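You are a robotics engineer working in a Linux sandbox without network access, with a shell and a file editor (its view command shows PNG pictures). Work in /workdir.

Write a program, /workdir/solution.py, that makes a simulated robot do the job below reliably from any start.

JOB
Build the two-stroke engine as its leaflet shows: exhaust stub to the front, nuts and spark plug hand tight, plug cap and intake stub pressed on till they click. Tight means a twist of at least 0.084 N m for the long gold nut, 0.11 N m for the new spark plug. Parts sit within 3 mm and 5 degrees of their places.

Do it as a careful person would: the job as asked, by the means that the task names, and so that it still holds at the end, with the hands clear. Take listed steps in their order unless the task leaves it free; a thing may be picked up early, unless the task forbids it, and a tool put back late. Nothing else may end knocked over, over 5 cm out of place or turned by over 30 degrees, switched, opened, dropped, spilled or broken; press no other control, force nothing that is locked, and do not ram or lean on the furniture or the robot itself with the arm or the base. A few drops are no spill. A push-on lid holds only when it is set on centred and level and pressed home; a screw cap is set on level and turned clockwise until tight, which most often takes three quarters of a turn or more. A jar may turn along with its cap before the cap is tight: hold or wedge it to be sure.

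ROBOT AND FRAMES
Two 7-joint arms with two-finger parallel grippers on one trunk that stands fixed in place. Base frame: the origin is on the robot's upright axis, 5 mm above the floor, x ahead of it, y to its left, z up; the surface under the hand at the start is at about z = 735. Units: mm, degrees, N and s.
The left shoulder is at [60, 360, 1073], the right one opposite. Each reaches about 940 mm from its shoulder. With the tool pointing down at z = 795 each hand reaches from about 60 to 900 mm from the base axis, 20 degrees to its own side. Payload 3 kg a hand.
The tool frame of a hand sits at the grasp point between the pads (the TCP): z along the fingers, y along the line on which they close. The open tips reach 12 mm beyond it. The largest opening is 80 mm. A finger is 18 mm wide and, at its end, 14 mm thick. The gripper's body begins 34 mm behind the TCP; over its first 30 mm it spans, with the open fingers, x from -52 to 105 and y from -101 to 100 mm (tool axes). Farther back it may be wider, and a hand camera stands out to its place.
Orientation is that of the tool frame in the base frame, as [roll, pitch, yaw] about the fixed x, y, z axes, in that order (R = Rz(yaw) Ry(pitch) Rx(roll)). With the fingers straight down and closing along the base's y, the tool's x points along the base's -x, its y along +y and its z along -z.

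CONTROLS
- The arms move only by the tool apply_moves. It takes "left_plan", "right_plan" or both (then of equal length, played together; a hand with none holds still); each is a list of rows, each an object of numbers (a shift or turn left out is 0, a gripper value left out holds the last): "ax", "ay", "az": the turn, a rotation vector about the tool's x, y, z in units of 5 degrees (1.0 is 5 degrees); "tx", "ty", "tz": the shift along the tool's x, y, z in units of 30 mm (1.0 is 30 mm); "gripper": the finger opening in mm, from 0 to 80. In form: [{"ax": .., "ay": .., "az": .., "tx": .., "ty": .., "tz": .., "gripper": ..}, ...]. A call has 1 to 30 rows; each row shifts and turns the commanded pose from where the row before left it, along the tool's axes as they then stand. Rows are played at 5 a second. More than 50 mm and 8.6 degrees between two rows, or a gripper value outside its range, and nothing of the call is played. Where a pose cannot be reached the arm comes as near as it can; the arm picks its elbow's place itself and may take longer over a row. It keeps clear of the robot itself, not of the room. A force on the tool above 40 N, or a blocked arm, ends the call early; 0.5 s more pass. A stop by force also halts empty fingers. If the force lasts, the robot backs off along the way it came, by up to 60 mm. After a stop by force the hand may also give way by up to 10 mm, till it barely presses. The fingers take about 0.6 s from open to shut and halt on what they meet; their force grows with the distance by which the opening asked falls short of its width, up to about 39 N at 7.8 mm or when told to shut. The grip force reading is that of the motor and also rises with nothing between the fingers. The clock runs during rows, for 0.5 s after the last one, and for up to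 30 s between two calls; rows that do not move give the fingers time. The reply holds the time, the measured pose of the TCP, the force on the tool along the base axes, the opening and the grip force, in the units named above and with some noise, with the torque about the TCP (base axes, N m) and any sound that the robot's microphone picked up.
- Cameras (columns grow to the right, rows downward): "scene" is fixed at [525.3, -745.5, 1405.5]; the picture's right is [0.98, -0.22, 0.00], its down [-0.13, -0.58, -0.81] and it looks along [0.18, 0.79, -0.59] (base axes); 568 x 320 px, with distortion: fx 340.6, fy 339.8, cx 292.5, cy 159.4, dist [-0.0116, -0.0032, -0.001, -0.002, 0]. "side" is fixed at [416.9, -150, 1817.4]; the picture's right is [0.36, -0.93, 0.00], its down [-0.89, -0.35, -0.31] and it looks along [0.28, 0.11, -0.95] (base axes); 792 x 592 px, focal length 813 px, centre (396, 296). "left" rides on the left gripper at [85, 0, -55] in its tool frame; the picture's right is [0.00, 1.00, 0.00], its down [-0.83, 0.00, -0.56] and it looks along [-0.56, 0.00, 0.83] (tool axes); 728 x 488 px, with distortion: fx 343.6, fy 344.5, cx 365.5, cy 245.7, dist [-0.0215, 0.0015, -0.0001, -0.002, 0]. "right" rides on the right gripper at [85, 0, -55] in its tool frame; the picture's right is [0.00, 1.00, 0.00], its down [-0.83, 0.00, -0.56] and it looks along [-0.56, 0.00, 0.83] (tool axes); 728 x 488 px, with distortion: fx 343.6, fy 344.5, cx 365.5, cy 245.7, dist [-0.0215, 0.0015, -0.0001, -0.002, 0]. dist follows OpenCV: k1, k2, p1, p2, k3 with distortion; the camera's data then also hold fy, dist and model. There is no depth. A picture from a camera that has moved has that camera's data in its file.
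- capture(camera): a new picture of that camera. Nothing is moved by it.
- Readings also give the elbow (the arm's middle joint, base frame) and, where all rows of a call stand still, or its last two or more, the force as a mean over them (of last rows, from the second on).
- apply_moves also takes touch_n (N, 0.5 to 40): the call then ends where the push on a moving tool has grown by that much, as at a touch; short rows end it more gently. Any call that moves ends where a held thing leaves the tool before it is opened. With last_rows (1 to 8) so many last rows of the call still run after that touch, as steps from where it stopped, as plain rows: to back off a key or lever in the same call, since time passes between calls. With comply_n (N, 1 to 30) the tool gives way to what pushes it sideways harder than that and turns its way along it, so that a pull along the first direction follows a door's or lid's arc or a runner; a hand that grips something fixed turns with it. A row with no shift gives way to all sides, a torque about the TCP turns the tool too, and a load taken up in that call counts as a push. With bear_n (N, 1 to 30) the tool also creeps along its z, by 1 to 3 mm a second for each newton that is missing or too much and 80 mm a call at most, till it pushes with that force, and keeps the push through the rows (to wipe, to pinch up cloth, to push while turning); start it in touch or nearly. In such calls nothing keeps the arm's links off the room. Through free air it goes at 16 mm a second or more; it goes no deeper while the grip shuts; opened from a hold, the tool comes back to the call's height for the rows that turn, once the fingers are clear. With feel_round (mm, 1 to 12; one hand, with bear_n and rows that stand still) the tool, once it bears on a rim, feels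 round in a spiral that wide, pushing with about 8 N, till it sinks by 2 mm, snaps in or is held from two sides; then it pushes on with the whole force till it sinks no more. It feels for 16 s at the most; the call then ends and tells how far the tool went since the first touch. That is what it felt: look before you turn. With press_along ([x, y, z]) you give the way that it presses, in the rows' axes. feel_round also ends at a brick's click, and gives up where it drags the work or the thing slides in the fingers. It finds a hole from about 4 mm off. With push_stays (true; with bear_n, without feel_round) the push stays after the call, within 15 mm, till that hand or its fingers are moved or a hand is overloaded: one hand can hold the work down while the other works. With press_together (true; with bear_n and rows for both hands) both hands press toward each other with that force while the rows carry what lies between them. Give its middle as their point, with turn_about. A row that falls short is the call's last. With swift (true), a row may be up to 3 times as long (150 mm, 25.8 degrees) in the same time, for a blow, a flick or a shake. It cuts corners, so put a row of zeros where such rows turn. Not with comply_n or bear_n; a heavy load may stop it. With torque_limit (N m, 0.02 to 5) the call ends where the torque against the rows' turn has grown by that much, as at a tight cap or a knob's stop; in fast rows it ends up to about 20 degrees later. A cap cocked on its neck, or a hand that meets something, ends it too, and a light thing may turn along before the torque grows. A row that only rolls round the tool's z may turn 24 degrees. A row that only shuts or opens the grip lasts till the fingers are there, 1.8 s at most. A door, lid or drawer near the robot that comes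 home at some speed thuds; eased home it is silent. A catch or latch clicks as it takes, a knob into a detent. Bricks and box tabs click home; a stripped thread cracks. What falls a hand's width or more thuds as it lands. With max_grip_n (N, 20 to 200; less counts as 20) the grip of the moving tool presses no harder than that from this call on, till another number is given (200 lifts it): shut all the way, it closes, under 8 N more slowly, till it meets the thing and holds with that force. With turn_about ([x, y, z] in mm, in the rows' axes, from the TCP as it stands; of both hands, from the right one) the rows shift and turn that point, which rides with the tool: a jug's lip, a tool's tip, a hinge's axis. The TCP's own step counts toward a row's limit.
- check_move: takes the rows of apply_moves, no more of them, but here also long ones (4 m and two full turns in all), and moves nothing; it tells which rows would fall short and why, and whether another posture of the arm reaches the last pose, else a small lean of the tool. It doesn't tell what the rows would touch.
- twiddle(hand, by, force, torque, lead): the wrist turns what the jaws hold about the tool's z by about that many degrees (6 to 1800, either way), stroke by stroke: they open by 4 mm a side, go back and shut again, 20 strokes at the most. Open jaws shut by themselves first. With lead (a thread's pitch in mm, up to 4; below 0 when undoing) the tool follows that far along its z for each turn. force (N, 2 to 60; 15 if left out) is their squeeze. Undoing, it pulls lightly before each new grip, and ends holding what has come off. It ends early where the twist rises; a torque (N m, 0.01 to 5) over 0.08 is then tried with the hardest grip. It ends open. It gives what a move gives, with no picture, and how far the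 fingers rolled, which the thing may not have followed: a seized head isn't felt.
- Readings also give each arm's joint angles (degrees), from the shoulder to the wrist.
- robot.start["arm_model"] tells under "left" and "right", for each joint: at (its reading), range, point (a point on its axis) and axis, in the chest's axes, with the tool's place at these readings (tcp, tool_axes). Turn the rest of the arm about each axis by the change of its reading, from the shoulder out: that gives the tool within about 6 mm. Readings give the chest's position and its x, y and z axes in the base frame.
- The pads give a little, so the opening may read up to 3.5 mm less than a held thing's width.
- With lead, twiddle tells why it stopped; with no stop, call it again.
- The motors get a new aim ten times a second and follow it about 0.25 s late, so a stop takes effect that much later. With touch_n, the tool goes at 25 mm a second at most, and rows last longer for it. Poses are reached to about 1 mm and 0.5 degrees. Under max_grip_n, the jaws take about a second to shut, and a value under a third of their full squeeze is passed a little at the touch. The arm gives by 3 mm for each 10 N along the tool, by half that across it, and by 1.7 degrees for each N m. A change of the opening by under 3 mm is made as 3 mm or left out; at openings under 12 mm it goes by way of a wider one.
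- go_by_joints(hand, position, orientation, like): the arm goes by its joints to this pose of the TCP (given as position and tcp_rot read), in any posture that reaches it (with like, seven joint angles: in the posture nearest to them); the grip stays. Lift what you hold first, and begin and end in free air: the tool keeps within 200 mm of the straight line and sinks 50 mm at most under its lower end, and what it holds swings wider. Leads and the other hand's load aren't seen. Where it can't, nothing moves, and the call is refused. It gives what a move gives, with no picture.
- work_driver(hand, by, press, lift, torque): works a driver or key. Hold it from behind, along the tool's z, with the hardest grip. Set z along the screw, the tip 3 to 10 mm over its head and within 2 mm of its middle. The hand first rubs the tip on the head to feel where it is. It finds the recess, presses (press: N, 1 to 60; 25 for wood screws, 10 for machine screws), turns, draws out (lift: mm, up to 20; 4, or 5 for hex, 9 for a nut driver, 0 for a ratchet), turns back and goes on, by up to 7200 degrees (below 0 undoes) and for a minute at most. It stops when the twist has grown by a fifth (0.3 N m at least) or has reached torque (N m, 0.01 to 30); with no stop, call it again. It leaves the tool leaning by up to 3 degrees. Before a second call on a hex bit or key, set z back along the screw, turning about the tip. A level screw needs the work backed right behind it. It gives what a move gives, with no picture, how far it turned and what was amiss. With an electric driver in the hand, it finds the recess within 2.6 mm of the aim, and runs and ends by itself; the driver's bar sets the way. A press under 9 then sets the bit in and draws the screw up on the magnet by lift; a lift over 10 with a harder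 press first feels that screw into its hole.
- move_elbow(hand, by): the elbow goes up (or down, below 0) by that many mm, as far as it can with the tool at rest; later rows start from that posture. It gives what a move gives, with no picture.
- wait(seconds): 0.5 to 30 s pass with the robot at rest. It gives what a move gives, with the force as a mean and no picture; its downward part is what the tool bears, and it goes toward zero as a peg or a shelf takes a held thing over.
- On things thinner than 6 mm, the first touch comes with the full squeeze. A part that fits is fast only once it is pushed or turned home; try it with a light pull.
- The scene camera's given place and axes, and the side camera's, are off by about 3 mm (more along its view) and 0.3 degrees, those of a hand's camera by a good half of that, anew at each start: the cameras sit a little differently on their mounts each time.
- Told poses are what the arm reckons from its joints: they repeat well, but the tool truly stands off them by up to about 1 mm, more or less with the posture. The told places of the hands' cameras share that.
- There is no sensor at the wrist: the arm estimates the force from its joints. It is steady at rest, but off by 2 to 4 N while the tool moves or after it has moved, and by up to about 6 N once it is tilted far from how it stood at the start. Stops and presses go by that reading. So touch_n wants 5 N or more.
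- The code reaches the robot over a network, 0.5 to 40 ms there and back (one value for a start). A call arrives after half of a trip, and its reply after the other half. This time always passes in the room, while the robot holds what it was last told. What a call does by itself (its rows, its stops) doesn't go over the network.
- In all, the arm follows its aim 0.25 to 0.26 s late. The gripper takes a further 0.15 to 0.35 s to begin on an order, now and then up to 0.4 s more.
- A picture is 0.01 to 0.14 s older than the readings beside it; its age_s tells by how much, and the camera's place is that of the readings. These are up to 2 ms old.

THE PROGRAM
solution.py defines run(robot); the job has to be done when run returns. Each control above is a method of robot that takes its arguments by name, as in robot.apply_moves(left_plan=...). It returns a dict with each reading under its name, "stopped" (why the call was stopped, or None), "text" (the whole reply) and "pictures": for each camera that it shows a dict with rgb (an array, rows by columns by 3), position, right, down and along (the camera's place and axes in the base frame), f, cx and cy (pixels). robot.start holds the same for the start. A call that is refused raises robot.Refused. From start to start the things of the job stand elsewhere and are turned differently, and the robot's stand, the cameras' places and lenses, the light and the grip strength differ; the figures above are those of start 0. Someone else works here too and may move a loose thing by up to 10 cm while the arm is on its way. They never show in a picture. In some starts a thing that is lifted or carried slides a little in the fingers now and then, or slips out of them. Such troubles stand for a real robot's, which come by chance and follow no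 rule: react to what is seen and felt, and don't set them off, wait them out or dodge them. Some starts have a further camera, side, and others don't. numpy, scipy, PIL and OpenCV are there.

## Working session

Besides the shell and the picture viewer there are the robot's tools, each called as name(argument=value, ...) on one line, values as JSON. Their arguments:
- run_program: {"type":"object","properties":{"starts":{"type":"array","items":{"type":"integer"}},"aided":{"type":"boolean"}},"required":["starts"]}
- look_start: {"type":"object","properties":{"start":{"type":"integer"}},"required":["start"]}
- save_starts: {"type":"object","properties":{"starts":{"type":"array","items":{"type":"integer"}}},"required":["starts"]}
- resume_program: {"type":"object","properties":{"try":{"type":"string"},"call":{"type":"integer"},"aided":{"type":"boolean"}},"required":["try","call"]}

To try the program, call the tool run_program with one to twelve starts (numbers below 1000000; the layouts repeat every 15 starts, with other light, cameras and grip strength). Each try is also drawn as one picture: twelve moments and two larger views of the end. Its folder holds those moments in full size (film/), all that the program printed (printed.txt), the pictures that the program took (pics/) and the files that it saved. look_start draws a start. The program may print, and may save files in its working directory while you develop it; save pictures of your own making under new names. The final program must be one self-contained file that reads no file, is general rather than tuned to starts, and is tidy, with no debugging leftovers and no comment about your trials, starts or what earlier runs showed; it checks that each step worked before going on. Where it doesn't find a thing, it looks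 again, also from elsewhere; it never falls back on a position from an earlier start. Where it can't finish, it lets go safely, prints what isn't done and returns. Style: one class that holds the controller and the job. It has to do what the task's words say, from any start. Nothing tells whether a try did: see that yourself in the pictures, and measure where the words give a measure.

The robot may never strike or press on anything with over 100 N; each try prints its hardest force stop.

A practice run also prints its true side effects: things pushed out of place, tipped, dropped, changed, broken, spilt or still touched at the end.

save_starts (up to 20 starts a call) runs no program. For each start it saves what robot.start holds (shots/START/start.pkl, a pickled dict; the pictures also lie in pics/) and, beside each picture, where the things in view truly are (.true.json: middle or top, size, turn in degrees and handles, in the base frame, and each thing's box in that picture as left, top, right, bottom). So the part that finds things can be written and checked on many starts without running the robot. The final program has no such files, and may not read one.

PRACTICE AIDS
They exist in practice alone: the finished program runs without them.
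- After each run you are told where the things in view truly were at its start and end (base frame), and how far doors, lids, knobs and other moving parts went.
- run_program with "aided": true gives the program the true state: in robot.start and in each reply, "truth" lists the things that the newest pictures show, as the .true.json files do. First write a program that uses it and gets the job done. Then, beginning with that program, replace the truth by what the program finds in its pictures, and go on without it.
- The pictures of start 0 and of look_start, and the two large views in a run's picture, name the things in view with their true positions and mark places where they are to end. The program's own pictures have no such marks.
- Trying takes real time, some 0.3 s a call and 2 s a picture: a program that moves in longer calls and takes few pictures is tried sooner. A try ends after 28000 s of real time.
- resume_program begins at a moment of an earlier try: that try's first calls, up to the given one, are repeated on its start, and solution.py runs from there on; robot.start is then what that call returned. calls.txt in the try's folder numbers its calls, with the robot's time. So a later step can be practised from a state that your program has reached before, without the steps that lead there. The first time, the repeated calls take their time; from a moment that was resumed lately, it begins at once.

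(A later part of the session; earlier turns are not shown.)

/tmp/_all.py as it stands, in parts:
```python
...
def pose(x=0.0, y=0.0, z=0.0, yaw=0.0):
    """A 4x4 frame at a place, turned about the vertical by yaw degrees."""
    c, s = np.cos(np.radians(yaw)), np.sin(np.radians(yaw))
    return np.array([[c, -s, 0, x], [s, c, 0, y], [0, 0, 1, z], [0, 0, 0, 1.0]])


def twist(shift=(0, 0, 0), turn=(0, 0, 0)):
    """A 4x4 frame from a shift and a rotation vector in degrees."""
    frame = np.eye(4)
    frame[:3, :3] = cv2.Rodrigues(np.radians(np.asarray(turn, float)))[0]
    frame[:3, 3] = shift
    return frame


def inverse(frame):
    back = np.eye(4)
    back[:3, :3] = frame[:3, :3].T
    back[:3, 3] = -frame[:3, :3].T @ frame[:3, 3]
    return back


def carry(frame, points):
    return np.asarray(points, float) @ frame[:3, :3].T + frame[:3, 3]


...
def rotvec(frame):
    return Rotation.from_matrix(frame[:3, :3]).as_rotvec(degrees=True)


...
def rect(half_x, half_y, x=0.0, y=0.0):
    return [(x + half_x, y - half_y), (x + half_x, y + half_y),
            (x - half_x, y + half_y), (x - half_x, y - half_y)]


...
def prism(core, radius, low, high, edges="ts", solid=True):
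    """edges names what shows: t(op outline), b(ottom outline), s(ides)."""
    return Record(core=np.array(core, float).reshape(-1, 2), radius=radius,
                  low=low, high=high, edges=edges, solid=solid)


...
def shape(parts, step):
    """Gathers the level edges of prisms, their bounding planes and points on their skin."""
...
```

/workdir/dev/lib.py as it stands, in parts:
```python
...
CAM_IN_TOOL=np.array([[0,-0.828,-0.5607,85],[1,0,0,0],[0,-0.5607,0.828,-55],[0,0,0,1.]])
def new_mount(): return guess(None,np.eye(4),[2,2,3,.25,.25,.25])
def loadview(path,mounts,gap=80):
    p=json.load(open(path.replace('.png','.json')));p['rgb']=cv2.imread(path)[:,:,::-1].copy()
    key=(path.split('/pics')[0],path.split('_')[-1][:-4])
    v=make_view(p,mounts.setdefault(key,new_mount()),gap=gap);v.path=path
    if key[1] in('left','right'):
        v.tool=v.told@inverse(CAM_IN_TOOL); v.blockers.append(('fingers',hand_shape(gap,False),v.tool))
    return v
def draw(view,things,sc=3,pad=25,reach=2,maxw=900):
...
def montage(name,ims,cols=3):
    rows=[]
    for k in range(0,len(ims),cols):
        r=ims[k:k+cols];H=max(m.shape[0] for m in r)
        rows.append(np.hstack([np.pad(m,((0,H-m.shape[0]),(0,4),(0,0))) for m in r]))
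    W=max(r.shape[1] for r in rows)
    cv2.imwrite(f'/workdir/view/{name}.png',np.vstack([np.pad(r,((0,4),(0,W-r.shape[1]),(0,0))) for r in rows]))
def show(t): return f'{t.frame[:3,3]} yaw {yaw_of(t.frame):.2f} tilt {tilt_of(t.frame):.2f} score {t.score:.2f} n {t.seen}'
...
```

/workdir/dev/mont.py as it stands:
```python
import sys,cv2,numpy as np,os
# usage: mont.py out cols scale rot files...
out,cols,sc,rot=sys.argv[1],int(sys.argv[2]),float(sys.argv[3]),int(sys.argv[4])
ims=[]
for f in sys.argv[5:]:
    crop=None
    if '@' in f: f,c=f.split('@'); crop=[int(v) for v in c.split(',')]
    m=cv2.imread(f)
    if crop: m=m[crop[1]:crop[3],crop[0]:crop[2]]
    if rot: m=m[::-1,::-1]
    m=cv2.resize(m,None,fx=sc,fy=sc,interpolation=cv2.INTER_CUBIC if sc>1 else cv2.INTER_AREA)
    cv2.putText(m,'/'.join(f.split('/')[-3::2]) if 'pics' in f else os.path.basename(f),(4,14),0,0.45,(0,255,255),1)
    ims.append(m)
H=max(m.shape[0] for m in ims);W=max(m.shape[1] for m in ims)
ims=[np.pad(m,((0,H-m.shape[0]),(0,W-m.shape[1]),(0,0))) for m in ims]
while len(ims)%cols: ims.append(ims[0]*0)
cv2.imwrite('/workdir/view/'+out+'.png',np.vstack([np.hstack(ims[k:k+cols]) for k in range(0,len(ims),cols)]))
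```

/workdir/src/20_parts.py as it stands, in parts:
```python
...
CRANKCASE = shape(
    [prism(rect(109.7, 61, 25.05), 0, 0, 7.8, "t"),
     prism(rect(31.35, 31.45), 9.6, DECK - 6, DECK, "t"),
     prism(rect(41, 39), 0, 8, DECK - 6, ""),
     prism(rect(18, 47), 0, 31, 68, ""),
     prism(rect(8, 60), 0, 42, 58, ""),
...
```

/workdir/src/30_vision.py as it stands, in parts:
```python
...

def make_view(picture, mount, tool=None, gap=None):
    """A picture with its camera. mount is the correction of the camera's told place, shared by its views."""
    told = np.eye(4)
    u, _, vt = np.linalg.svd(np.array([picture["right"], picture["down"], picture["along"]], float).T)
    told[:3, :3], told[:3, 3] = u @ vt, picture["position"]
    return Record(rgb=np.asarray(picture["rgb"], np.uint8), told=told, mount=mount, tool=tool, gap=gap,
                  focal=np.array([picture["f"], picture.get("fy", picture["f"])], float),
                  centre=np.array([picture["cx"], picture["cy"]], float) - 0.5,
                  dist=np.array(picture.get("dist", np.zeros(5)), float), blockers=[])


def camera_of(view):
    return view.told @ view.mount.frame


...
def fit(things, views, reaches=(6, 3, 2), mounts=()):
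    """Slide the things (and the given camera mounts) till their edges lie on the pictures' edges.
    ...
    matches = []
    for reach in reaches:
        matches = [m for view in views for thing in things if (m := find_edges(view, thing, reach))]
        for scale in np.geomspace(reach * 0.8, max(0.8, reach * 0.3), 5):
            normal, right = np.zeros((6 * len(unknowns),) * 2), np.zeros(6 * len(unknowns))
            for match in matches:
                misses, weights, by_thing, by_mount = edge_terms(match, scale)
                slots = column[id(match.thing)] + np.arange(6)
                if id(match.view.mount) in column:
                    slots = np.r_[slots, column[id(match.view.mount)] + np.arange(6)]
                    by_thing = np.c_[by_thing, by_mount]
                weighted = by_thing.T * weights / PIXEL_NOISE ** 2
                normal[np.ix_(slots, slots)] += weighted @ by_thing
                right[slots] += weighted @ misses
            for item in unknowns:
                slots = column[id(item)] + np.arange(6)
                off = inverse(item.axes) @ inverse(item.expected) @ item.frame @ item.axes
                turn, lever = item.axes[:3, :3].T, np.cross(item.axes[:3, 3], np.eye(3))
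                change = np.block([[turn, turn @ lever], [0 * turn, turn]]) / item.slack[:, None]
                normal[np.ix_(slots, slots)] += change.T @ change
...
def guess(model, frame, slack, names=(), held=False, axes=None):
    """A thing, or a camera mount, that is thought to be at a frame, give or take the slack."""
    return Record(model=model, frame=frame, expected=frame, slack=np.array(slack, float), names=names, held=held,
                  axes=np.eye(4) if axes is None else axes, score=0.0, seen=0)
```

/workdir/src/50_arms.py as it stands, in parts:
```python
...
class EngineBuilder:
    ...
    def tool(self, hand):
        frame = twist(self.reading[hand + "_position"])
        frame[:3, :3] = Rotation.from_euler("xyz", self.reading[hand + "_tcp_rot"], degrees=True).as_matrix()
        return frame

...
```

```bash
cd /workdir; cat $(ls -d runs/* | tail -1)/log.txt | cut -c1-250 | grep -v "^  #.*{'touch_n': 6}.*[0-9] $"
```

```text
left 770 0 0 ['every row is in re', 'every row is in re', 'every row is in re', 'every row is in re', 'every row is in re']
left 1000 0 0 ['every row is in re', 'every row is in re', 'every row is in re', 'every row is in re', 'every row is in re']
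left 770 90 20 ['every row is in re', 'every row is in re', 'every row is in re', 'every row is in re', 'every row is in re']
left 770 0 -30 ['every row is in re', 'every row is in re', 'every row is in re', 'every row is in re', 'every row is in re']
left 950 0 -50 ['every row is in re', 'every row is in re', 'every row is in re', 'every row is in re', 'every row is in re']
right 770 0 0 ['every row is in re', 'every row is in re', 'every row is in re', 'every row is in re', 'every row is in re']
right 1000 0 0 ['every row is in re', 'every row is in re', 'every row is in re', 'every row is in re', 'every row is in re']
right 770 90 20 ['every row is in re', 'every row is in re', 'every row is in re', 'every row is in re', 'every row is in re']
right 770 0 -30 ['every row is in re', 'every row is in re', 'every row is in re', 'every row is in re', 'every row is in re']
right 950 0 -50 ['every row is in re', 'every row is in re', 'every row is in re', 'every row is in re', 'every row is in re']
right [671.76  42.24 735.29] yaw -81.40 tilt 0.01 score 0.84 n 3064 mount [ 1.48 -2.38  0.24] r[-0.19 -0.25  0.17]
left [671.22  43.19 734.04] yaw -80.95 tilt 0.00 score 0.92 n 3047 mount [-0.23  1.7   0.71] r[ 0.19  0.02 -0.31]
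PLAN d0 right 5.65 grip [ 0.   0.  18.4] r[0. 0. 0.] pick [763.57 -51.5  753.29] r[11.93  1.57 14.95] put [703.28  19.94 905.94] r[ 0.    0.   39.05] 6.3s
[763.78 -50.65 735.69] yaw 15.00 tilt 0.01 score 0.89 n 105
[762.94 -51.05 737.06] yaw 15.00 tilt 0.01 score 0.75 n 210
[762.86 -51.11 737.22] yaw 15.00 tilt 0.01 score 0.70 n 314 [([782.0, 155.0, 743.0], 56.0, 0)]
  #82 apply_moves right {'max_grip_n': 200} p[763.7, -51.3, 755.7] F[2.1, -1.6, -1.0] gap 9.4/38.9 
in hand [ -0.65  -0.62 -18.39] r[-0.1  -0.07  0.08]
held [  0.57   0.73 -18.44] r[-0.04 -0.99  0.08] 0.69 54 gap 9.4
held [ -1.54   0.8  -18.35] r[-0.01  0.1   0.08] 0.56 57 gap 9.4
case [671.54  42.69 735.54] yaw -81.40 tilt 0.01 score 0.94 n 604
held [ -1.51   0.81 -18.35] r[0.01 1.18 0.07] 0.60 57 gap 9.4
at 6 [ 28.    27.92 199.32] r[ -0.96   0.7  119.98]
  #97 apply_moves right {'touch_n': 5} p[705.8, 19.2, 953.3] F[0.9, -1.3, -0.5] gap 9.4/39.6 stopped in row 3 (right hand): TOUCH
down 190.0 False [ 28.33  28.73 199.42] r[ -0.92   0.53 119.97]
  #98 apply_moves right {'bear_n': 9, 'feel_round': 3, 'press_along': [0.00523596383141958, -1.22514845490862e-16, 0.9999862922474267]} p[703.7, 17.4, 898.5] F[-0.1, 0.1, 0.1] gap 9.4/39.0 the right tool went since the first touch: [-2.0, -1.9, -54.7
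felt [ 29.74  26.5  144.61] r[ -0.5    0.29 119.98]
held [ -1.05   0.67 -18.37] r[-0.04  1.46  0.07] 0.64 42 gap 9.4
released [27.3  28.38 86.52] r[-0.    0.   -0.01] 0.67 [([782.0, 155.0, 743.0], 56.0, 0), ([703.0, 19.0, 831.0], 105.0, 3)]
CHECKPOINT d0 call 104 clock 89.8
PLAN d1 left 3.12 grip [-2.03  0.   17.73] r[  0. -24.   0.] pick [780.44 154.97 752.73] r[  3.14 -23.86  14.78] put [638.04  67.39 906.78] r[ -7.62 -23.18 -35.86] 5.8s
[782.12 155.59 734.59] yaw 15.00 tilt 0.00 score 0.66 n 105
[782.02 155.63 734.72] yaw 15.00 tilt 0.01 score 0.63 n 210
[782.23 155.78 734.58] yaw 15.00 tilt 0.02 score 0.68 n 311 [([782.0, 155.0, 743.0], 56.0, 0)]
  #112 apply_moves left {'max_grip_n': 200} p[779.7, 154.5, 752.0] F[-0.1, -1.1, -0.6] gap 9.8/38.7 
in hand [ -4.77   0.06 -17.25] r[-0.07 23.98  0.15]
held [ -3.11   0.29 -17.87] r[-0.06 22.49  0.15] 0.67 55 gap 9.8
  #116 apply_moves left {} p[661.1, 82.6, 969.8] F[-1.2, 0.1, -1.7] gap 0.0/30.6 heard: thud | stopped in row 12 (left hand): the held thing left the tool; the commanded pose is now the measured one
held [ -2.84  -1.55 -17.96] r[-0.12 20.87  0.15] 0.77 13 gap 0.0
case [671.18  43.04 734.03] yaw -81.10 tilt 0.01 score 0.91 n 540
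held [ -4.16  -2.64 -17.45] r[-0.16 20.83  0.16] 0.62 16 gap 0.0
at 2 [-26.01 -27.79 199.78] r[-0.09 -0.02 45.26]
  #122 apply_moves left {'touch_n': 5} p[639.0, 68.1, 944.7] F[-1.2, -1.0, -1.2] gap 0.0/30.2 stopped in row 5 (left hand): TOUCH
down 190.0 False [-26.27 -28.15 192.88] r[-0.09 -0.02 45.26]
  #123 apply_moves left {'bear_n': 9, 'feel_round': 3, 'press_along': [0.355106962408137, -0.0016315777701840228, 0.9348242525754483]} p[629.6, 67.9, 941.7] F[0.2, -2.8, 6.3] gap 0.0/29.8 the left tool went since the first touch: [-9.5, -0.1, -3.0]
felt [-27.48 -37.32 189.88] r[ 0.24 -0.32 45.53]
  #124 apply_moves left {'touch_n': 6} p[629.9, 69.1, 941.6] F[-0.2, -2.7, -1.4] gap 0.0/30.7 stopped in row 2 (left hand): TOUCH
down 153.49999949343078 False [-28.62 -36.88 189.78] r[ 0.11 -0.27 45.6 ]
held [ -3.62  -0.68 -17.65] r[-0.1  20.18  0.15] 0.77 13 gap 0.0
released [-29.23 -30.07  87.45] r[-0. -0. -0.] 0.41 [([764.0, 217.0, 740.0], 50.0, 90), ([703.0, 19.0, 831.0], 105.0, 3)]
CHECKPOINT d1 call 130 clock 135.0
PLAN green left 1.79 grip [0.  0.  9.5] r[ 0.  0. 90.] pick [594.  343.5 760.5] r[ 0.   0.  19.7] put [671.2   43.04 843.53] r[0.   0.01 8.9 ] 0.2s
[593.91 343.06 750.26] yaw -70.23 tilt 0.03 score 0.93 n 319
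[593.88 343.14 750.72] yaw -70.23 tilt 0.11 score 0.87 n 638
[594.04 343.13 750.37] yaw -70.22 tilt 0.14 score 0.86 n 957 [([594.0, 343.0, 752.0], -70.0, 0)]
  #137 apply_moves left {'max_grip_n': 20} p[594.0, 343.4, 760.9] F[-1.7, -0.8, 2.6] gap 63.0/18.6 
in hand [  0.33  -0.23 -10.9 ] r[  0.08  -0.27 -90.03]
held [  0.19   0.3  -11.02] r[ -0.03  -0.1  -89.86] 0.87 289 gap 63.0
held [  1.03   0.32 -12.65] r[  0.35  -1.   -91.69] 0.42 289 gap 62.6
case [671.03  43.05 734.39] yaw -80.98 tilt 0.01 score 0.93 n 584
held [  1.33   0.08 -12.95] r[  0.41  -1.09 -91.96] 0.40 291 gap 62.6
at 1 [  0.29   0.03 202.04] r[ 0.36 -0.25 -0.28]
  #146 apply_moves left {'touch_n': 5} p[670.0, 42.8, 942.5] F[-0.4, -0.8, -1.5] gap 62.6/17.4 stopped in row 7 (left hand): TOUCH
down 190.0 False [ -0.1    0.1  195.14] r[ 0.36 -0.25 -0.28]
  #147 apply_moves left {'bear_n': 9, 'feel_round': 3, 'press_along': [-0.01047178411624579, -0.0034904600205917643, 0.9999390773573492]} p[674.2, 45.9, 939.1] F[-3.2, -0.3, 8.0] gap 61.6/18.2 the left tool went since the first touch: [4.2, 3.4, -3.3
felt [ -2.45   4.8  191.75] r[ 0.66 -0.34 -1.68]
  #148 apply_moves left {'touch_n': 6} p[673.7, 46.0, 939.2] F[-1.2, -0.8, -0.9] gap 61.6/18.9 stopped in row 2 (left hand): TOUCH
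down 99.99999989396713 False [ -2.65   4.24 191.84] r[ 0.26 -0.25 -1.98]
held [  0.34   0.15 -10.67] r[  0.85  -1.24 -90.93] 0.29 284 gap 61.6
released [ 0.92 -0.44 95.71] r[ 0.   -0.    0.16] 0.22 [([673.0, 45.0, 933.0], -70.0, 0)]
CHECKPOINT green call 154 clock 175.4
PLAN barrel right 0.86 grip [32.7  0.  62. ] r[ 0.  0. 90.] pick [545.5  152.68 797.  ] r[  0.   0. 100.] put [676.19  10.74 890.39] r[0.01 0.01 9.02] 1.1s
[514.51 147.13 736.39] yaw 9.49 tilt 0.04 score 0.85 n 449
[514.43 147.21 736.06] yaw 9.49 tilt 0.13 score 0.81 n 847
[514.47 147.16 736.17] yaw 9.52 tilt 0.18 score 0.80 n 1214 [([515.0, 138.0, 766.0], 10.0, 0)]
  #164 apply_moves right {'max_grip_n': 200} p[546.7, 151.8, 798.2] F[-0.6, -0.5, -1.6] gap 26.2/39.0 
in hand [  0.08  33.19 -62.1 ] r[  0.21   0.39 -89.87]
held [ -0.88  32.8  -62.3 ] r[  0.13   0.15 -88.52] 0.76 375 gap 26.2
held [ -0.78  32.79 -62.38] r[  0.09   0.16 -88.45] 0.72 375 gap 26.2
case [671.79  43.03 734.71] yaw -81.25 tilt 0.01 score 0.94 n 342
held [ -0.81  32.78 -62.37] r[  0.08   0.15 -88.46] 0.72 375 gap 26.2
at 2 [ -0.18   0.25 199.87] r[-0.04  0.04 -0.11]
  #175 apply_moves right {'touch_n': 5} p[677.1, 10.6, 996.6] F[-0.7, 1.1, -4.2] gap 26.2/38.6 stopped in row 4 (right hand): TOUCH
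down 190.0 False [  0.03   0.3  199.52] r[-0.13  0.14 -0.11]
  #176 apply_moves right {'bear_n': 9, 'feel_round': 3, 'press_along': [-0.0017453283658983088, -1.224741879093938e-16, 0.9999984769132877]} p[676.1, 0.9, 996.1] F[3.6, 4.4, -0.2] gap 26.2/39.2 the right tool went since the first touch: [-0.8, -9.4, 
felt [  9.05  -2.54 199.25] r[0.37 0.53 1.5 ]
  #177 apply_moves right {'touch_n': 6} p[675.9, 0.2, 996.3] F[3.5, 1.2, -4.3] gap 26.2/39.4 stopped in row 3 (right hand): TOUCH
down 93.99999999999989 False [  9.82  -2.46 199.39] r[0.67 0.43 1.4 ]
held [ -0.9   33.02 -62.25] r[  0.12   0.48 -88.64] 0.74 374 gap 26.2
released [-0.52  2.2  88.57] r[-0.   -0.   -0.09] 0.22 [([661.0, 31.0, 963.0], -80.0, 2)]
CHECKPOINT barrel call 183 clock 217.4
PLAN copper left 0.38 grip [0.  0.  9.5] r[ 0.  0. 90.] pick [698.  380.  760.5] r[ 0.   0.  19.7] put [671.83  43.01 903.71] r[0.01 0.01 8.75] 0.1s
[697.4  380.35 750.23] yaw -70.22 tilt 0.02 score 0.92 n 313
[697.36 380.32 750.52] yaw -70.22 tilt 0.08 score 0.91 n 626
[697.41 380.26 750.54] yaw -70.23 tilt 0.16 score 0.90 n 939 [([698.0, 380.0, 752.0], -70.0, 0)]
  #193 apply_moves left {'max_grip_n': 20} p[697.4, 380.9, 760.6] F[0.9, -1.8, -0.7] gap 63.0/19.0 
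in hand [  0.11  -0.65 -10.51] r[ -0.18  -0.4  -89.89]
held [  0.25   0.31 -10.61] r[ -0.21  -0.28 -89.89] 0.84 283 gap 63.0
held [  0.29   0.26 -10.65] r[ -0.17  -0.31 -89.87] 0.84 283 gap 63.0
case [670.97  43.31 734.18] yaw -80.92 tilt 0.02 score 0.97 n 298
held [  0.29   0.28 -10.65] r[ -0.17  -0.31 -89.86] 0.84 283 gap 63.0
at 6 [ -0.79   0.12 198.57] r[-0.5   0.08  0.26]
  #210 apply_moves left {'touch_n': 5} p[670.7, 43.6, 935.5] F[-1.4, -0.7, -0.6] gap 63.0/18.5 
down 190.0 True [ -0.73  -0.09 190.67] r[-0.5   0.08  0.26]
down 159.49999986523642 True [ -0.39   0.06 158.97] r[-0.5   0.08  0.26]
held [  0.29   0.3  -10.64] r[  0.02  -0.48 -89.82] 0.83 256 gap 63.0
released [  0.1   -2.53 158.39] r[-0.    0.01 -0.52] 0.18 [([671.0, 42.0, 954.0], -81.0, 1)]
CHECKPOINT copper call 217 clock 253.9
PLAN head left 0.19 grip [ 0.   0.  24.5] r[ 0.  0. 90.] pick [653.3 212.5 759.5] r[  0.    0.  -12.4] put [671.02  43.28 916.18] r[0.01 0.01 9.08] 0.1s
[653.17 212.24 734.18] yaw -102.39 tilt 0.05 score 0.91 n 633
[653.16 212.33 734.39] yaw -102.42 tilt 0.17 score 0.92 n 1152
[653.15 212.42 734.41] yaw -102.44 tilt 0.18 score 0.84 n 1691 [([671.0, 42.0, 954.0], -81.0, 1)]
  #225 apply_moves left {'max_grip_n': 200} p[653.7, 212.4, 758.4] F[-0.9, 0.8, 0.1] gap 33.9/38.9 
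in hand [ -0.31  -0.39 -24.36] r[  0.05  -0.12 -90.35]
held [ -0.25   0.28 -24.4 ] r[ -0.02  -0.01 -90.19] 0.87 498 gap 33.9
held [ -0.23   0.31 -24.4 ] r[  0.02  -0.01 -90.13] 0.85 498 gap 33.9
case [671.13  43.35 734.55] yaw -80.95 tilt 0.02 score 0.97 n 267
held [ -0.22   0.31 -24.4 ] r[  0.03  -0.03 -90.13] 0.84 498 gap 33.9
at 6 [ -0.08   0.11 198.85] r[-0.05  0.09 -0.27]
  #241 apply_moves left {'touch_n': 5} p[671.8, 42.9, 949.0] F[0.0, 0.4, -2.9] gap 33.9/39.4 
down 190.0 True [  0.15   0.24 190.05] r[-0.15  0.09 -0.27]
down 157.4999999999999 True [  0.17   0.17 157.15] r[ 0.15 -0.01  0.13]
held [ -0.24   0.29 -24.44] r[ -0.01  -0.01 -90.14] 0.85 473 gap 33.9
released [  0.08   0.42 157.88] r[0.03 0.01 0.27] 0.22 [([671.0, 42.0, 954.0], -81.0, 1), ([654.0, 212.0, 748.0], -102.0, 0)]
CHECKPOINT head call 248 clock 283.6
PLAN w0 right 0.63 grip [-1.04  0.   11.22] r[  0. -12.   0.] pick [ 718.55 -180.83  769.22] r[  2.83 -11.78  26.9 ] put [693.63  74.71 933.27] r[  4.1  -11.52  38.9 ] 1.2s
[ 722.27 -178.88  754.93] yaw 27.00 tilt 0.01 score 0.81 n 110
[ 720.62 -179.88  757.55] yaw 27.00 tilt 0.01 score 0.59 n 220
[ 720.19 -180.14  758.51] yaw 27.00 tilt 0.03 score 0.51 n 328 [([719.0, -180.0, 760.0], -78.0, 0)]
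  #258 apply_moves right {'max_grip_n': 200} p[719.7, -179.9, 769.1] F[2.3, -0.3, -1.3] gap 14.7/39.4 
in hand [ -2.08  -0.25 -10.43] r[-0.11 12.05  0.07]
held [  2.57   0.54 -12.01] r[-0.19  4.27  0.12] 0.58 76 gap 14.7
held [  2.73   0.93 -11.85] r[-0.21 -5.42  0.16] 0.35 74 gap 14.7
case [671.56  42.72 734.65] yaw -81.27 tilt 0.02 score 0.92 n 106
held [  2.12   0.9  -11.47] r[ -0.22 -12.3    0.19] 0.23 75 gap 14.7
at 1 [-28.62  29.21 200.64] r[  7.18  -3.79 119.83]
  #269 apply_moves right {'touch_n': 5} p[696.6, 75.2, 941.1] F[3.4, 3.1, -1.7] gap 14.7/38.3 stopped in row 6 (right hand): TOUCH
down 190.0 False [-29.75  30.06 194.84] r[  7.6   -4.03 119.81]
  #270 apply_moves right {'bear_n': 9, 'feel_round': 3, 'press_along': [-0.09063258019778014, -0.008690620556799072, 0.9958464783896314]} p[697.1, 75.5, 914.8] F[-1.1, -2.6, 0.3] gap 14.7/39.0 the right tool went since the first touch: [0.5, 0.3, -1.
felt [-29.94  30.51 168.54] r[  7.13  -3.62 119.82]
held [ -2.3   -0.72 -10.35] r[-0.11 12.24  0.07] 0.83 6 gap 14.7
released [-27.48  27.19 182.38] r[-0. -0.  0.] 0.26 [([719.0, -180.0, 760.0], -78.0, 0), ([730.0, -229.0, 760.0], -78.0, 0), ([740.0, -278.0, 760.0], -78.0, 0), ([751.0, -327.0, 760.0], -78.0, 0)]
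CHECKPOINT w0 call 276 clock 322.2
PLAN w1 right 0.20 grip [ 0.  0. 10.] r[0. 0. 0.] pick [ 729.88 -229.26  768.  ] r[ 0.  0. 27.] put [648.19  10.75 932.15] r[ 0.02  0.01 38.73] 0.5s
[ 731.29 -228.19  756.18] yaw 27.00 tilt 0.00 score 0.80 n 109
[ 730.02 -228.86  758.29] yaw 27.00 tilt 0.00 score 0.65 n 218
[ 729.86 -228.86  758.51] yaw 27.00 tilt 0.01 score 0.59 n 326 [([719.0, -180.0, 760.0], -78.0, 0)]
  #284 apply_moves right {'max_grip_n': 200} p[730.2, -228.6, 767.8] F[0.5, 0.0, -2.2] gap 14.7/38.9 
in hand [-0.59 -0.25 -9.48] r[0.02 0.13 0.03]
held [ 0.16  1.03 -9.56] r[ 0.03 -2.45  0.04] 0.41 76 gap 14.7
held [ 0.3   1.15 -9.55] r[ 0.02 -4.37  0.06] 0.45 76 gap 14.7
case [671.67  42.74 735.35] yaw -81.38 tilt 0.02 score 0.95 n 255
held [ 0.73  1.31 -9.59] r[ 0.   -6.22  0.07] 0.40 77 gap 14.7
at 6 [ 28.28 -25.   198.54] r[  1.63  -1.1  120.25]
  #300 apply_moves right {'touch_n': 5} p[651.5, 10.3, 940.7] F[0.6, -0.9, -1.8] gap 14.7/39.5 stopped in row 5 (right hand): TOUCH
down 190.0 False [ 27.89 -25.54 195.74] r[  1.63  -1.1  120.25]
  #301 apply_moves right {'bear_n': 9, 'feel_round': 3, 'press_along': [-0.08019892432885893, 0.0017397064510980102, 0.9967773602755824]} p[650.2, 10.2, 916.3] F[0.7, 0.7, 0.5] gap 14.7/39.2 the right tool went since the first touch: [-0.6, -0.9, -23
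felt [ 27.67 -26.84 171.35] r[  2.47  -0.61 120.18]
held [-2.02  2.54 -9.3 ] r[0.06 1.03 0.01] 0.56 32 gap 14.7
released [ 27.27 -25.71 182.04] r[-0. -0. -0.] 0.45 [([719.0, -180.0, 760.0], -78.0, 0), ([730.0, -229.0, 760.0], -78.0, 0), ([740.0, -278.0, 760.0], -78.0, 0), ([751.0, -327.0, 760.0], -78.0, 0)]
CHECKPOINT w1 call 307 clock 351.9
PLAN w2 right 0.44 grip [ 0.  0. 10.] r[0. 0. 0.] pick [ 740.27 -278.17  768.  ] r[ 0.  0. 12.] put [703.61  19.21 932.83] r[ 0.02  0.01 38.62] 0.5s
[ 738.62 -278.09  760.42] yaw 12.00 tilt 0.01 score 0.64 n 109
[ 739.96 -277.85  759.  ] yaw 12.00 tilt 0.00 score 0.59 n 217
[ 741.05 -277.58  758.03] yaw 12.00 tilt 0.02 score 0.60 n 325 [([719.0, -180.0, 760.0], -78.0, 0)]
  #315 apply_moves right {'max_grip_n': 200} p[740.2, -277.7, 769.4] F[1.0, -0.6, 0.2] gap 15.7/38.8 
in hand [  0.77   0.05 -11.05] r[-0.14  0.34 -0.11]
held [  1.78   0.81 -10.92] r[-0.12 -1.05 -0.12] 0.55 82 gap 15.7
held [  2.04   0.82 -10.88] r[-0.12 -2.34 -0.12] 0.57 82 gap 15.7
case [671.85  43.05 735.49] yaw -81.44 tilt 0.02 score 0.96 n 228
held [  2.29   0.69 -10.84] r[-0.12 -4.39 -0.12] 0.49 81 gap 15.7
at 3 [ 28.02  28.18 199.61] r[  2.14  -1.58 119.81]
  #327 apply_moves right {'touch_n': 5} p[703.6, 18.0, 936.9] F[3.3, -0.2, 0.3] gap 15.7/38.7 
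down 190.0 True [ 27.91  28.93 190.51] r[  2.25  -1.64 119.8 ]
down 187.49999971100146 True [ 27.28  28.72 187.81] r[  2.25  -1.64 119.8 ]
held [  2.46   0.68 -10.79] r[-0.12 -6.66 -0.13] 0.47 72 gap 15.7
released [ 28.66  28.95 183.5 ] r[ 0.   -0.    0.01] 0.25 [([719.0, -180.0, 760.0], -78.0, 0), ([730.0, -229.0, 760.0], -78.0, 0), ([740.0, -278.0, 760.0], -78.0, 0), ([751.0, -327.0, 760.0], -78.0, 0)]
CHECKPOINT w2 call 334 clock 376.1
PLAN w3 right 0.20 grip [ 0.  0. 10.] r[0. 0. 0.] pick [ 750.67 -327.08  768.  ] r[ 0.  0. 12.] put [640.05  66.52 933.01] r[ 0.02  0.01 53.56] 0.4s
[ 752.77 -326.24  755.74] yaw 12.00 tilt 0.00 score 0.84 n 109
[ 751.73 -326.47  757.46] yaw 12.00 tilt 0.00 score 0.63 n 217
  #339 apply_moves right {'touch_n': 6} p[751.8, -325.9, 771.1] F[0.3, -1.7, -2.0] gap 27.6/0.1 stopped in row 2 (right hand): TOUCH
[ 751.24 -326.62  758.27] yaw 12.00 tilt 0.00 score 0.53 n 325 [([719.0, -180.0, 760.0], -78.0, 0)]
  #341 apply_moves right {'max_grip_n': 200} p[752.0, -325.8, 771.3] F[0.1, -1.8, -2.0] gap 15.7/38.7 
in hand [ -0.85  -0.5  -12.71] r[-0.05 -0.08 -0.12]
held [ -1.1    0.94 -12.68] r[-0.02 -0.06 -0.13] 0.56 82 gap 15.7
held [  0.55   0.75 -12.85] r[-0.02 -1.67 -0.11] 0.56 82 gap 15.7
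case [671.78  42.48 734.68] yaw -81.25 tilt 0.02 score 0.96 n 226
held [ -1.08   1.09 -12.68] r[-0.04 -1.47 -0.12] 0.52 83 gap 15.7
at 6 [-27.94 -28.45 198.86] r[ -0.02   0.06 134.93]
  #356 apply_moves right {'touch_n': 5} p[641.5, 66.7, 936.9] F[-1.0, -2.4, 0.0] gap 15.7/38.4 
down 190.0 True [-28.39 -28.07 189.56] r[ -0.02   0.06 134.93]
down 187.49999970723502 True [-28.69 -28.02 188.06] r[ -0.02   0.06 134.93]
held [ -0.81   1.08 -12.71] r[-0.02 -1.42 -0.12] 0.51 75 gap 15.7
released [-28.62 -28.18 183.15] r[-0.  0. -0.] 0.34 [([719.0, -180.0, 760.0], -78.0, 0), ([730.0, -229.0, 760.0], -78.0, 0), ([740.0, -278.0, 760.0], -78.0, 0), ([751.0, -327.0, 760.0], -78.0, 0)]
CHECKPOINT w3 call 363 clock 401.8
PLAN n0 right 0.60 grip [-0.9  -0.52 18.22] r[  3.14 -11.72  29.89] pick [ 667.6  -191.38  767.22] r[  1.26 -11.96  11.96] put [694.45  73.7  941.41] r[  4.08 -11.53  38.6 ] 0.7s
[ 671.42 -191.43  749.93] yaw -15.60 tilt 0.00 score 0.29 n 152
[ 672.72 -191.4   749.  ] yaw -9.72 tilt 0.00 score 0.21 n 338
[ 673.35 -191.26  748.54] yaw -8.53 tilt 0.00 score 0.16 n 485 [([636.0, -303.0, 742.0], 22.0, 90)]
  #370 apply_moves right {'max_grip_n': 200} p[672.5, -191.9, 767.5] F[0.3, -0.1, -0.2] gap 4.5/39.3 
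in hand [ -2.9    0.42 -18.67] r[ -2.86  11.59 -28.94]
  #372 apply_moves right {} p[671.9, -192.5, 796.7] F[0.8, 1.2, -1.7] gap 0.0/30.0 stopped in row 4 (right hand): the held thing left the tool; the commanded pose is now the measured one
held [ -1.41  -0.96 -18.97] r[ -2.47   9.92 -28.97] 0.31 26 gap 0.0
held [ -2.21  -1.4  -18.8 ] r[ -2.42   9.71 -28.97] 0.38 29 gap 0.0
case [671.73  42.51 734.71] yaw -81.25 tilt 0.02 score 0.87 n 69
held [ -2.87  -1.6  -18.66] r[ -2.52  10.05 -28.96] 0.47 30 gap 0.0
at 5 [-27.95  27.69 198.61] r[-0.25  0.13 89.92]
  #383 apply_moves right {'touch_n': 5} p[693.6, 75.5, 945.4] F[0.6, -0.1, 0.0] gap 0.0/30.6 stopped in row 7 (right hand): TOUCH
down 185 False [-28.13  27.69 191.81] r[-0.36  0.16 89.92]
held [ -3.24  -1.84 -18.59] r[ -2.71  10.72 -28.95] 0.41 34 gap 0.0
CHECKPOINT nut down call 385 clock 422.0
```

```bash
cd /workdir && R=runs/008_start0; ls $R/pics/*.png | grep -v 000_ | xargs -n1 basename | sed 's/.png//' | tr '\n' ' '; F=($(ls $R/pics/*.png | grep -v 000_)); C=@214,200,514,420; python3 dev/mont.py a 4 1.35 1 ${F[12]}$C ${F[13]}$C ${F[14]}$C ${F[15]}$C ${F[20]}$C ${F[21]}$C ${F[60]}$C ${F[61]}$C ${F[63]}$C ${F[68]}$C ${F[69]}$C ${F[71]}$C; python3 dev/mont.py b 3 0.75 1 ${F[29]} ${F[30]} ${F[32]} ${F[58]} ${F[82]} ${F[90]}
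```

```text
054_right 056_right 059_right 061_right 064_right 068_left 070_left 073_left 075_left 078_left 083_right 087_right 089_right 094_right 097_right 100_right 111_right 115_right 121_left 123_left 125_left 130_left 132_left 134_left 142_left 146_left 150_left 152_left 154_left 158_left 161_left 163_left 169_left 173_left 178_right 182_right 185_right 189_right 191_right 194_right 202_right 206_right 211_left 213_left 217_left 221_left 223_left 228_left 238_left 243_left 246_left 248_left 251_left 255_left 258_left 261_left 271_left 276_left 280_right 284_right 287_right 291_right 293_right 297_right 302_right 306_right 309_right 311_right 314_right 318_right 321_right 324_right 334_right 338_right 342_right 345_right 347_right 351_right 353_right 356_right 362_right 367_right 370_right 372_right 374_right 378_right 380_right 382_right 393_right 397_right 400_right 402_right 404_right 408_right 410_right 412_right 420_right 
```

View /workdir/view/a.png

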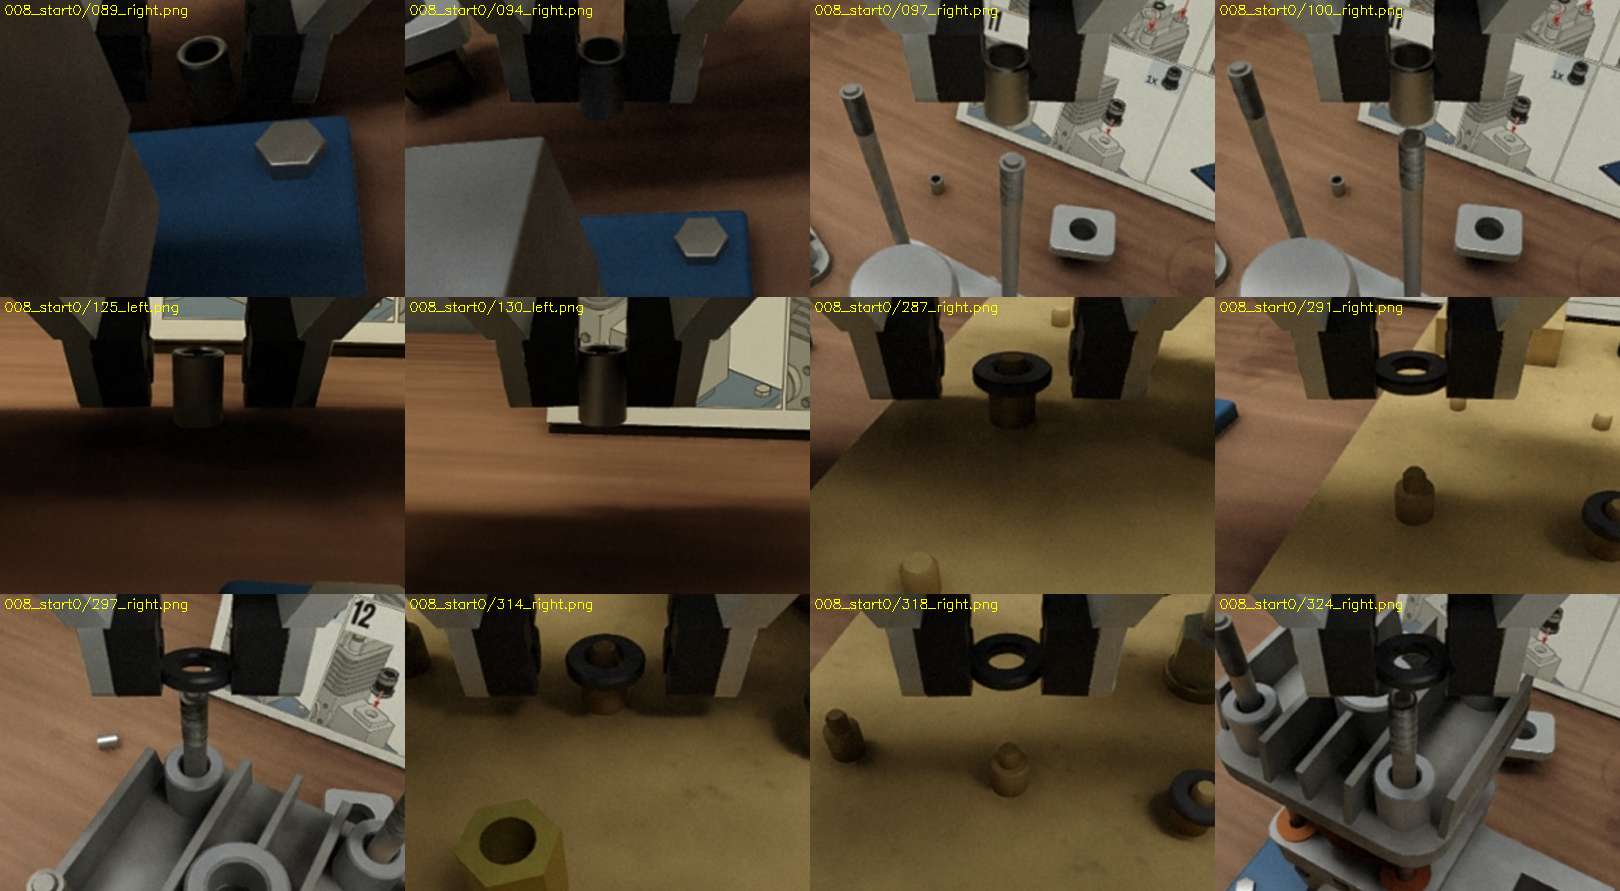

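View /workdir/view/b.png

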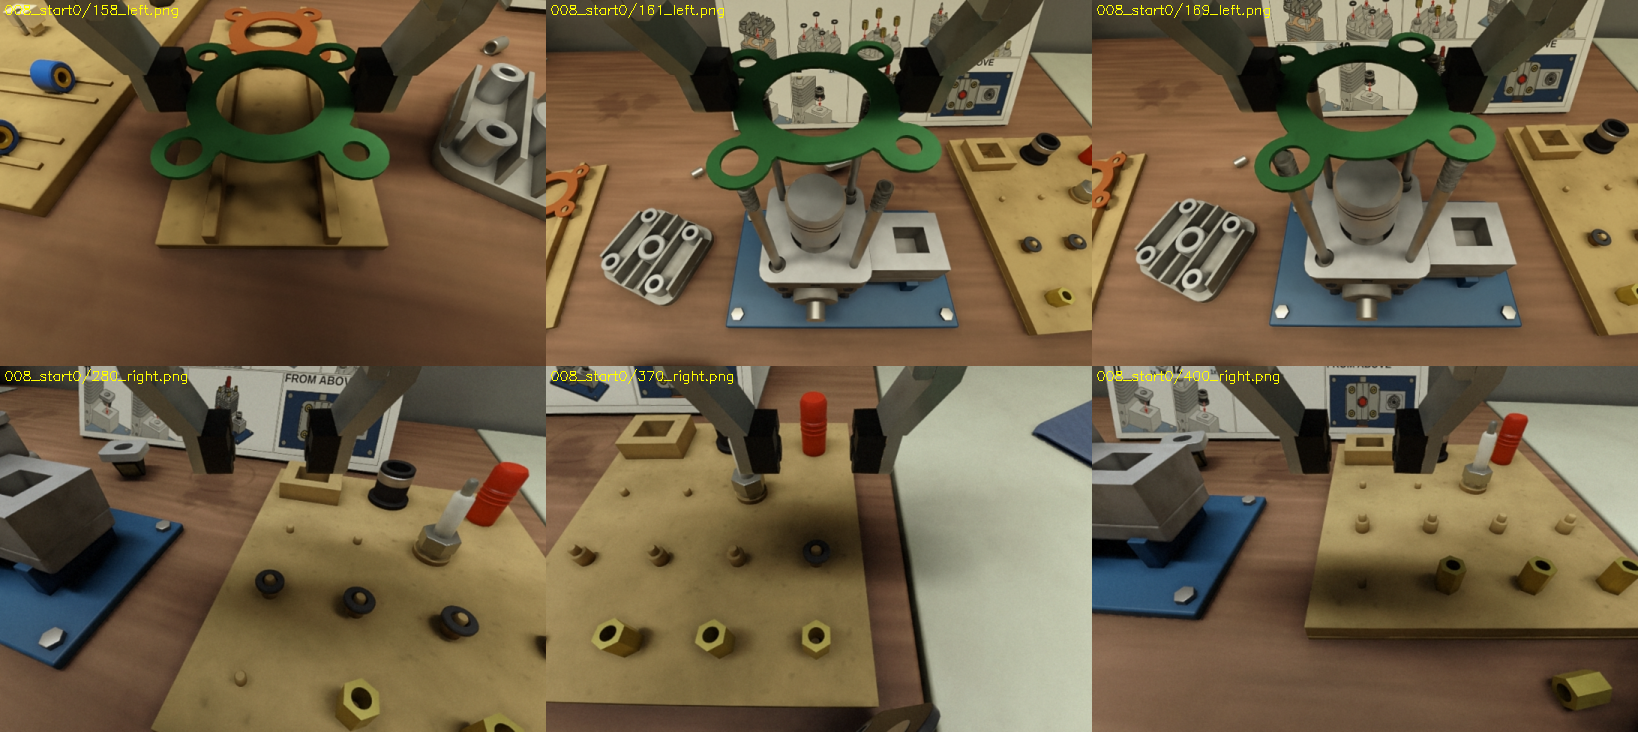

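```bash
cd /workdir && python3 - <<'E'
p='src/30_vision.py';s=open(p).read()
s=s.replace('''def make_view(picture, mount, tool=None, gap=None):
    """A picture with its camera. mount is the correction of the camera's told place, shared by its views."""''','''def make_view(picture, mount):
    """A picture with its camera. The told place is corrected by the camera's mount and by the arm's own error."""''')
s=s.replace('''told=told, mount=mount, tool=tool, gap=gap,
''','''told=told, mount=mount,
                  sway=guess(None, np.eye(4), [0.35, 0.35, 0.35, 0.04, 0.04, 0.04]),
''')
s=s.replace("return view.told @ view.mount.frame","return view.told @ view.mount.frame @ view.sway.frame")
s=s.replace('''                if id(match.view.mount) in column:
                    slots = np.r_[slots, column[id(match.view.mount)] + np.arange(6)]
                    by_thing = np.c_[by_thing, by_mount]
''','''                for mount in (match.view.mount, match.view.sway):
                    if id(mount) in column:
                        slots = np.r_[slots, column[id(mount)] + np.arange(6)]
                        by_thing = np.c_[by_thing, by_mount]
''')
open(p,'w').write(s)
p='dev/lib.py';s=open(p).read()
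s=s.replace(",gap=gap);v.path",");v.path")
open(p,'w').write(s)
E
cat > /tmp/t5.py <<'E'
exec(open('/workdir/dev/lib.py').read())
for h,ns in (('right',[(8,54),(8,56),(8,59),(8,61),(8,64),(8,83),(8,97),(8,115),(6,77),(6,79)]),('left',[(8,68),(8,70),(8,73),(8,75),(8,78),(8,132),(6,41),(6,113),(6,147),(6,67)])):
  for sub in (ns[:5],ns):
    m=new_mount();V=[]
    for r,n in sub:
        v=loadview(f'/workdir/runs/00{r}_start0/pics/{n:03d}_{h}.png',{},80 if (r==8 and n<80) else 20);v.mount=m;V.append(v)
    E=guess(CRANKCASE,pose(671.6,42.8,734.7,-81.06),[3,3,3,.005,.005,3])
    fit([E],V,(12,8,5,3,2,2),[m]+[v.sway for v in V]);print(h,show(E),m.frame[:3,3],rotvec(m.frame),'tcp shift',carry(CAM_IN_TOOL@m.frame@inverse(CAM_IN_TOOL),[0,0,0]))
  for v in V: print('   ',v.tool[:3,3],v.told[:3,:3]@v.sway.frame[:3,3],v.told[:3,:3]@rotvec(v.sway.frame))
E
python3 /tmp/t5.py; P=runs/008_start0/pics; python3 dev/mont.py a 3 0.7 1 $P/083_right.png $P/087_right.png $P/094_right.png $P/097_right.png $P/178_right.png $P/206_right.png
```

```text
right [672.04  41.89 735.19] yaw -81.13 tilt 0.00 score 0.90 n 3067 [ 0.69 -2.28  0.46] [-0.14 -0.09 -0.08] tcp shift [1.5  0.61 1.45]
right [672.16  42.1  735.34] yaw -81.40 tilt 0.02 score 0.90 n 5275 [ 1.17 -2.21  0.61] [-0.1  -0.24  0.18] tcp shift [1.39 0.66 1.59]
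    [601.32  41.54 990.47] [-0.29  0.31 -0.18] [-0.15 -0.1   0.1 ]
    [ 662.63   25.42 1010.42] [ 0.23  0.3  -0.06] [-0.09 -0.03  0.02]
    [686.86 -34.57 983.8 ] [-0.21  0.38 -0.07] [ 0.   -0.05  0.02]
    [ 671.87   47.27 1012.01] [ 0.34 -0.06  0.78] [ 0.01 -0.02 -0.06]
    [ 655.16   50.64 1010.06] [ 0.35 -0.05  0.55] [ 0.   -0.07 -0.  ]
    [762.24 -51.19 822.44] [-0.6  -0.54 -0.7 ] [-0.01  0.04  0.07]
    [704.76  19.64 969.68] [ 0.29 -0.04 -0.09] [-0.1  -0.06 -0.  ]
    [706.14  16.94 969.73] [-0.06  0.13  0.05] [-0.11 -0.07  0.01]
    [722.71 -56.78 895.22] [-0.03 -0.28 -0.46] [-0.23 -0.02 -0.04]
    [745.62 -53.2  830.27] [-0.04 -0.13  0.17] [-0.23 -0.05 -0.08]
left [671.15  43.19 733.66] yaw -80.84 tilt 0.00 score 0.93 n 3044 [-0.58  1.72  0.82] [ 0.25  0.11 -0.39] tcp shift [-1.64 -0.13  0.09]
left [671.36  43.2  734.09] yaw -80.97 tilt 0.00 score 0.93 n 4273 [-0.18  1.51  0.72] [ 0.13  0.03 -0.31] tcp shift [-1.53  0.09 -0.06]
    [601.83  29.84 988.42] [ 0.24 -0.02 -0.21] [-0.04 -0.01  0.02]
    [ 655.78   54.19 1010.  ] [ 0.09 -0.19  0.57] [ 0.04  0.02 -0.01]
    [657.61 120.1  982.79] [ 0.3   0.01 -0.08] [ 0.    0.01 -0.04]
    [ 671.19   39.21 1011.59] [-0.33 -0.07  1.09] [ 0.08 -0.04 -0.01]
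    [ 659.69   27.07 1009.57] [ 0.25  0.05 -0.25] [-0.04  0.02  0.01]
    [661.58  81.87 969.27] [-0.23  0.04 -0.13] [ 0.   -0.1   0.05]
    [810.47 163.52 832.21] [0. 0. 0.] [0. 0. 0.]
    [628.66 352.78 840.64] [0. 0. 0.] [0. 0. 0.]
    [541.08 183.3  877.08] [-0.16 -0.02 -0.53] [-0.01  0.03 -0.01]
    [643.79  67.09 969.64] [-0.16  0.2  -0.45] [-0.06 -0.11 -0.  ]
```

View /workdir/view/a.png

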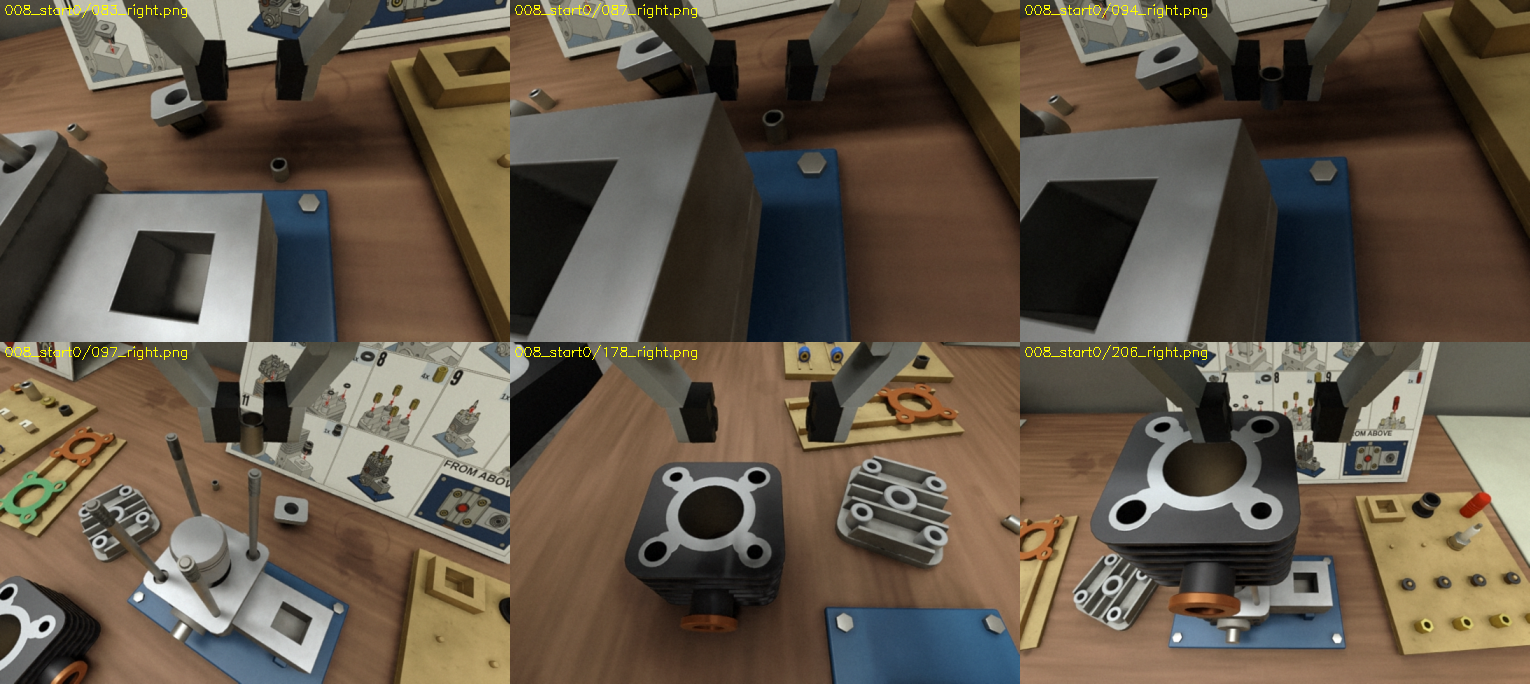

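```bash
cd /workdir && cat > /tmp/t6.py <<'E'
exec(open('/workdir/dev/lib.py').read())
# fingers against nominal mounts over many starts
def build(d): return shape([prism(rect(d.w, d.t/2, 0, side*(40+d.i+d.t/2)), 0, -5.2, d.z, "t") for side in (1,-1)],1)
D=dict(w=8.8,t=12.5,i=.8,z=12.2)
R=[];ims=[]
for f in sorted(glob.glob('shots/*/pics/*_left.png')+glob.glob('shots/*/pics/*_right.png')):
    v=loadview(f,{});v.blockers=[]
    g=guess(build(Record(**D)),np.eye(4),[2,2,2,.25,.25,.25],held=True,axes=CAM_IN_TOOL)
    best=None
    for dz in (-3,0,3):
      for dy in (-2,2):
        g.frame=twist((0,dy,dz));fit([g],[v],(8,4,2))
        if best is None or g.score>best[0]: best=(g.score,g.frame)
    g.frame=best[1]
    R.append(np.r_[g.frame[:3,3],rotvec(g.frame),best[0]])
    if len(ims)<4: ims.append(draw(v,[g],4,maxw=1500))
R=np.array(R);print(np.median(R,0),R.mean(0),R.std(0),np.sort(R[:,6]))
montage('a',ims,1)
E
python3 /tmp/t6.py
```

```text
[-1.06  1.45 -1.99 -0.07 -0.31 -0.12  0.68] [-0.98  0.73 -1.88 -0.04 -0.27 -0.07  0.68] [1.42 1.67 1.56 0.17 0.11 0.17 0.05] [0.55 0.55 0.56 0.61 0.61 0.61 0.63 0.65 0.65 0.65 0.65 0.66 0.66 0.66 0.66 0.66 0.68 0.68 0.68 0.68 0.68 0.68 0.68 0.68 0.68 0.68 0.69 0.69 0.69 0.69 0.69 0.69 0.69 0.71 0.71
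 0.71 0.71 0.71 0.73 0.73 0.73 0.73 0.73 0.74 0.76 0.77]
```

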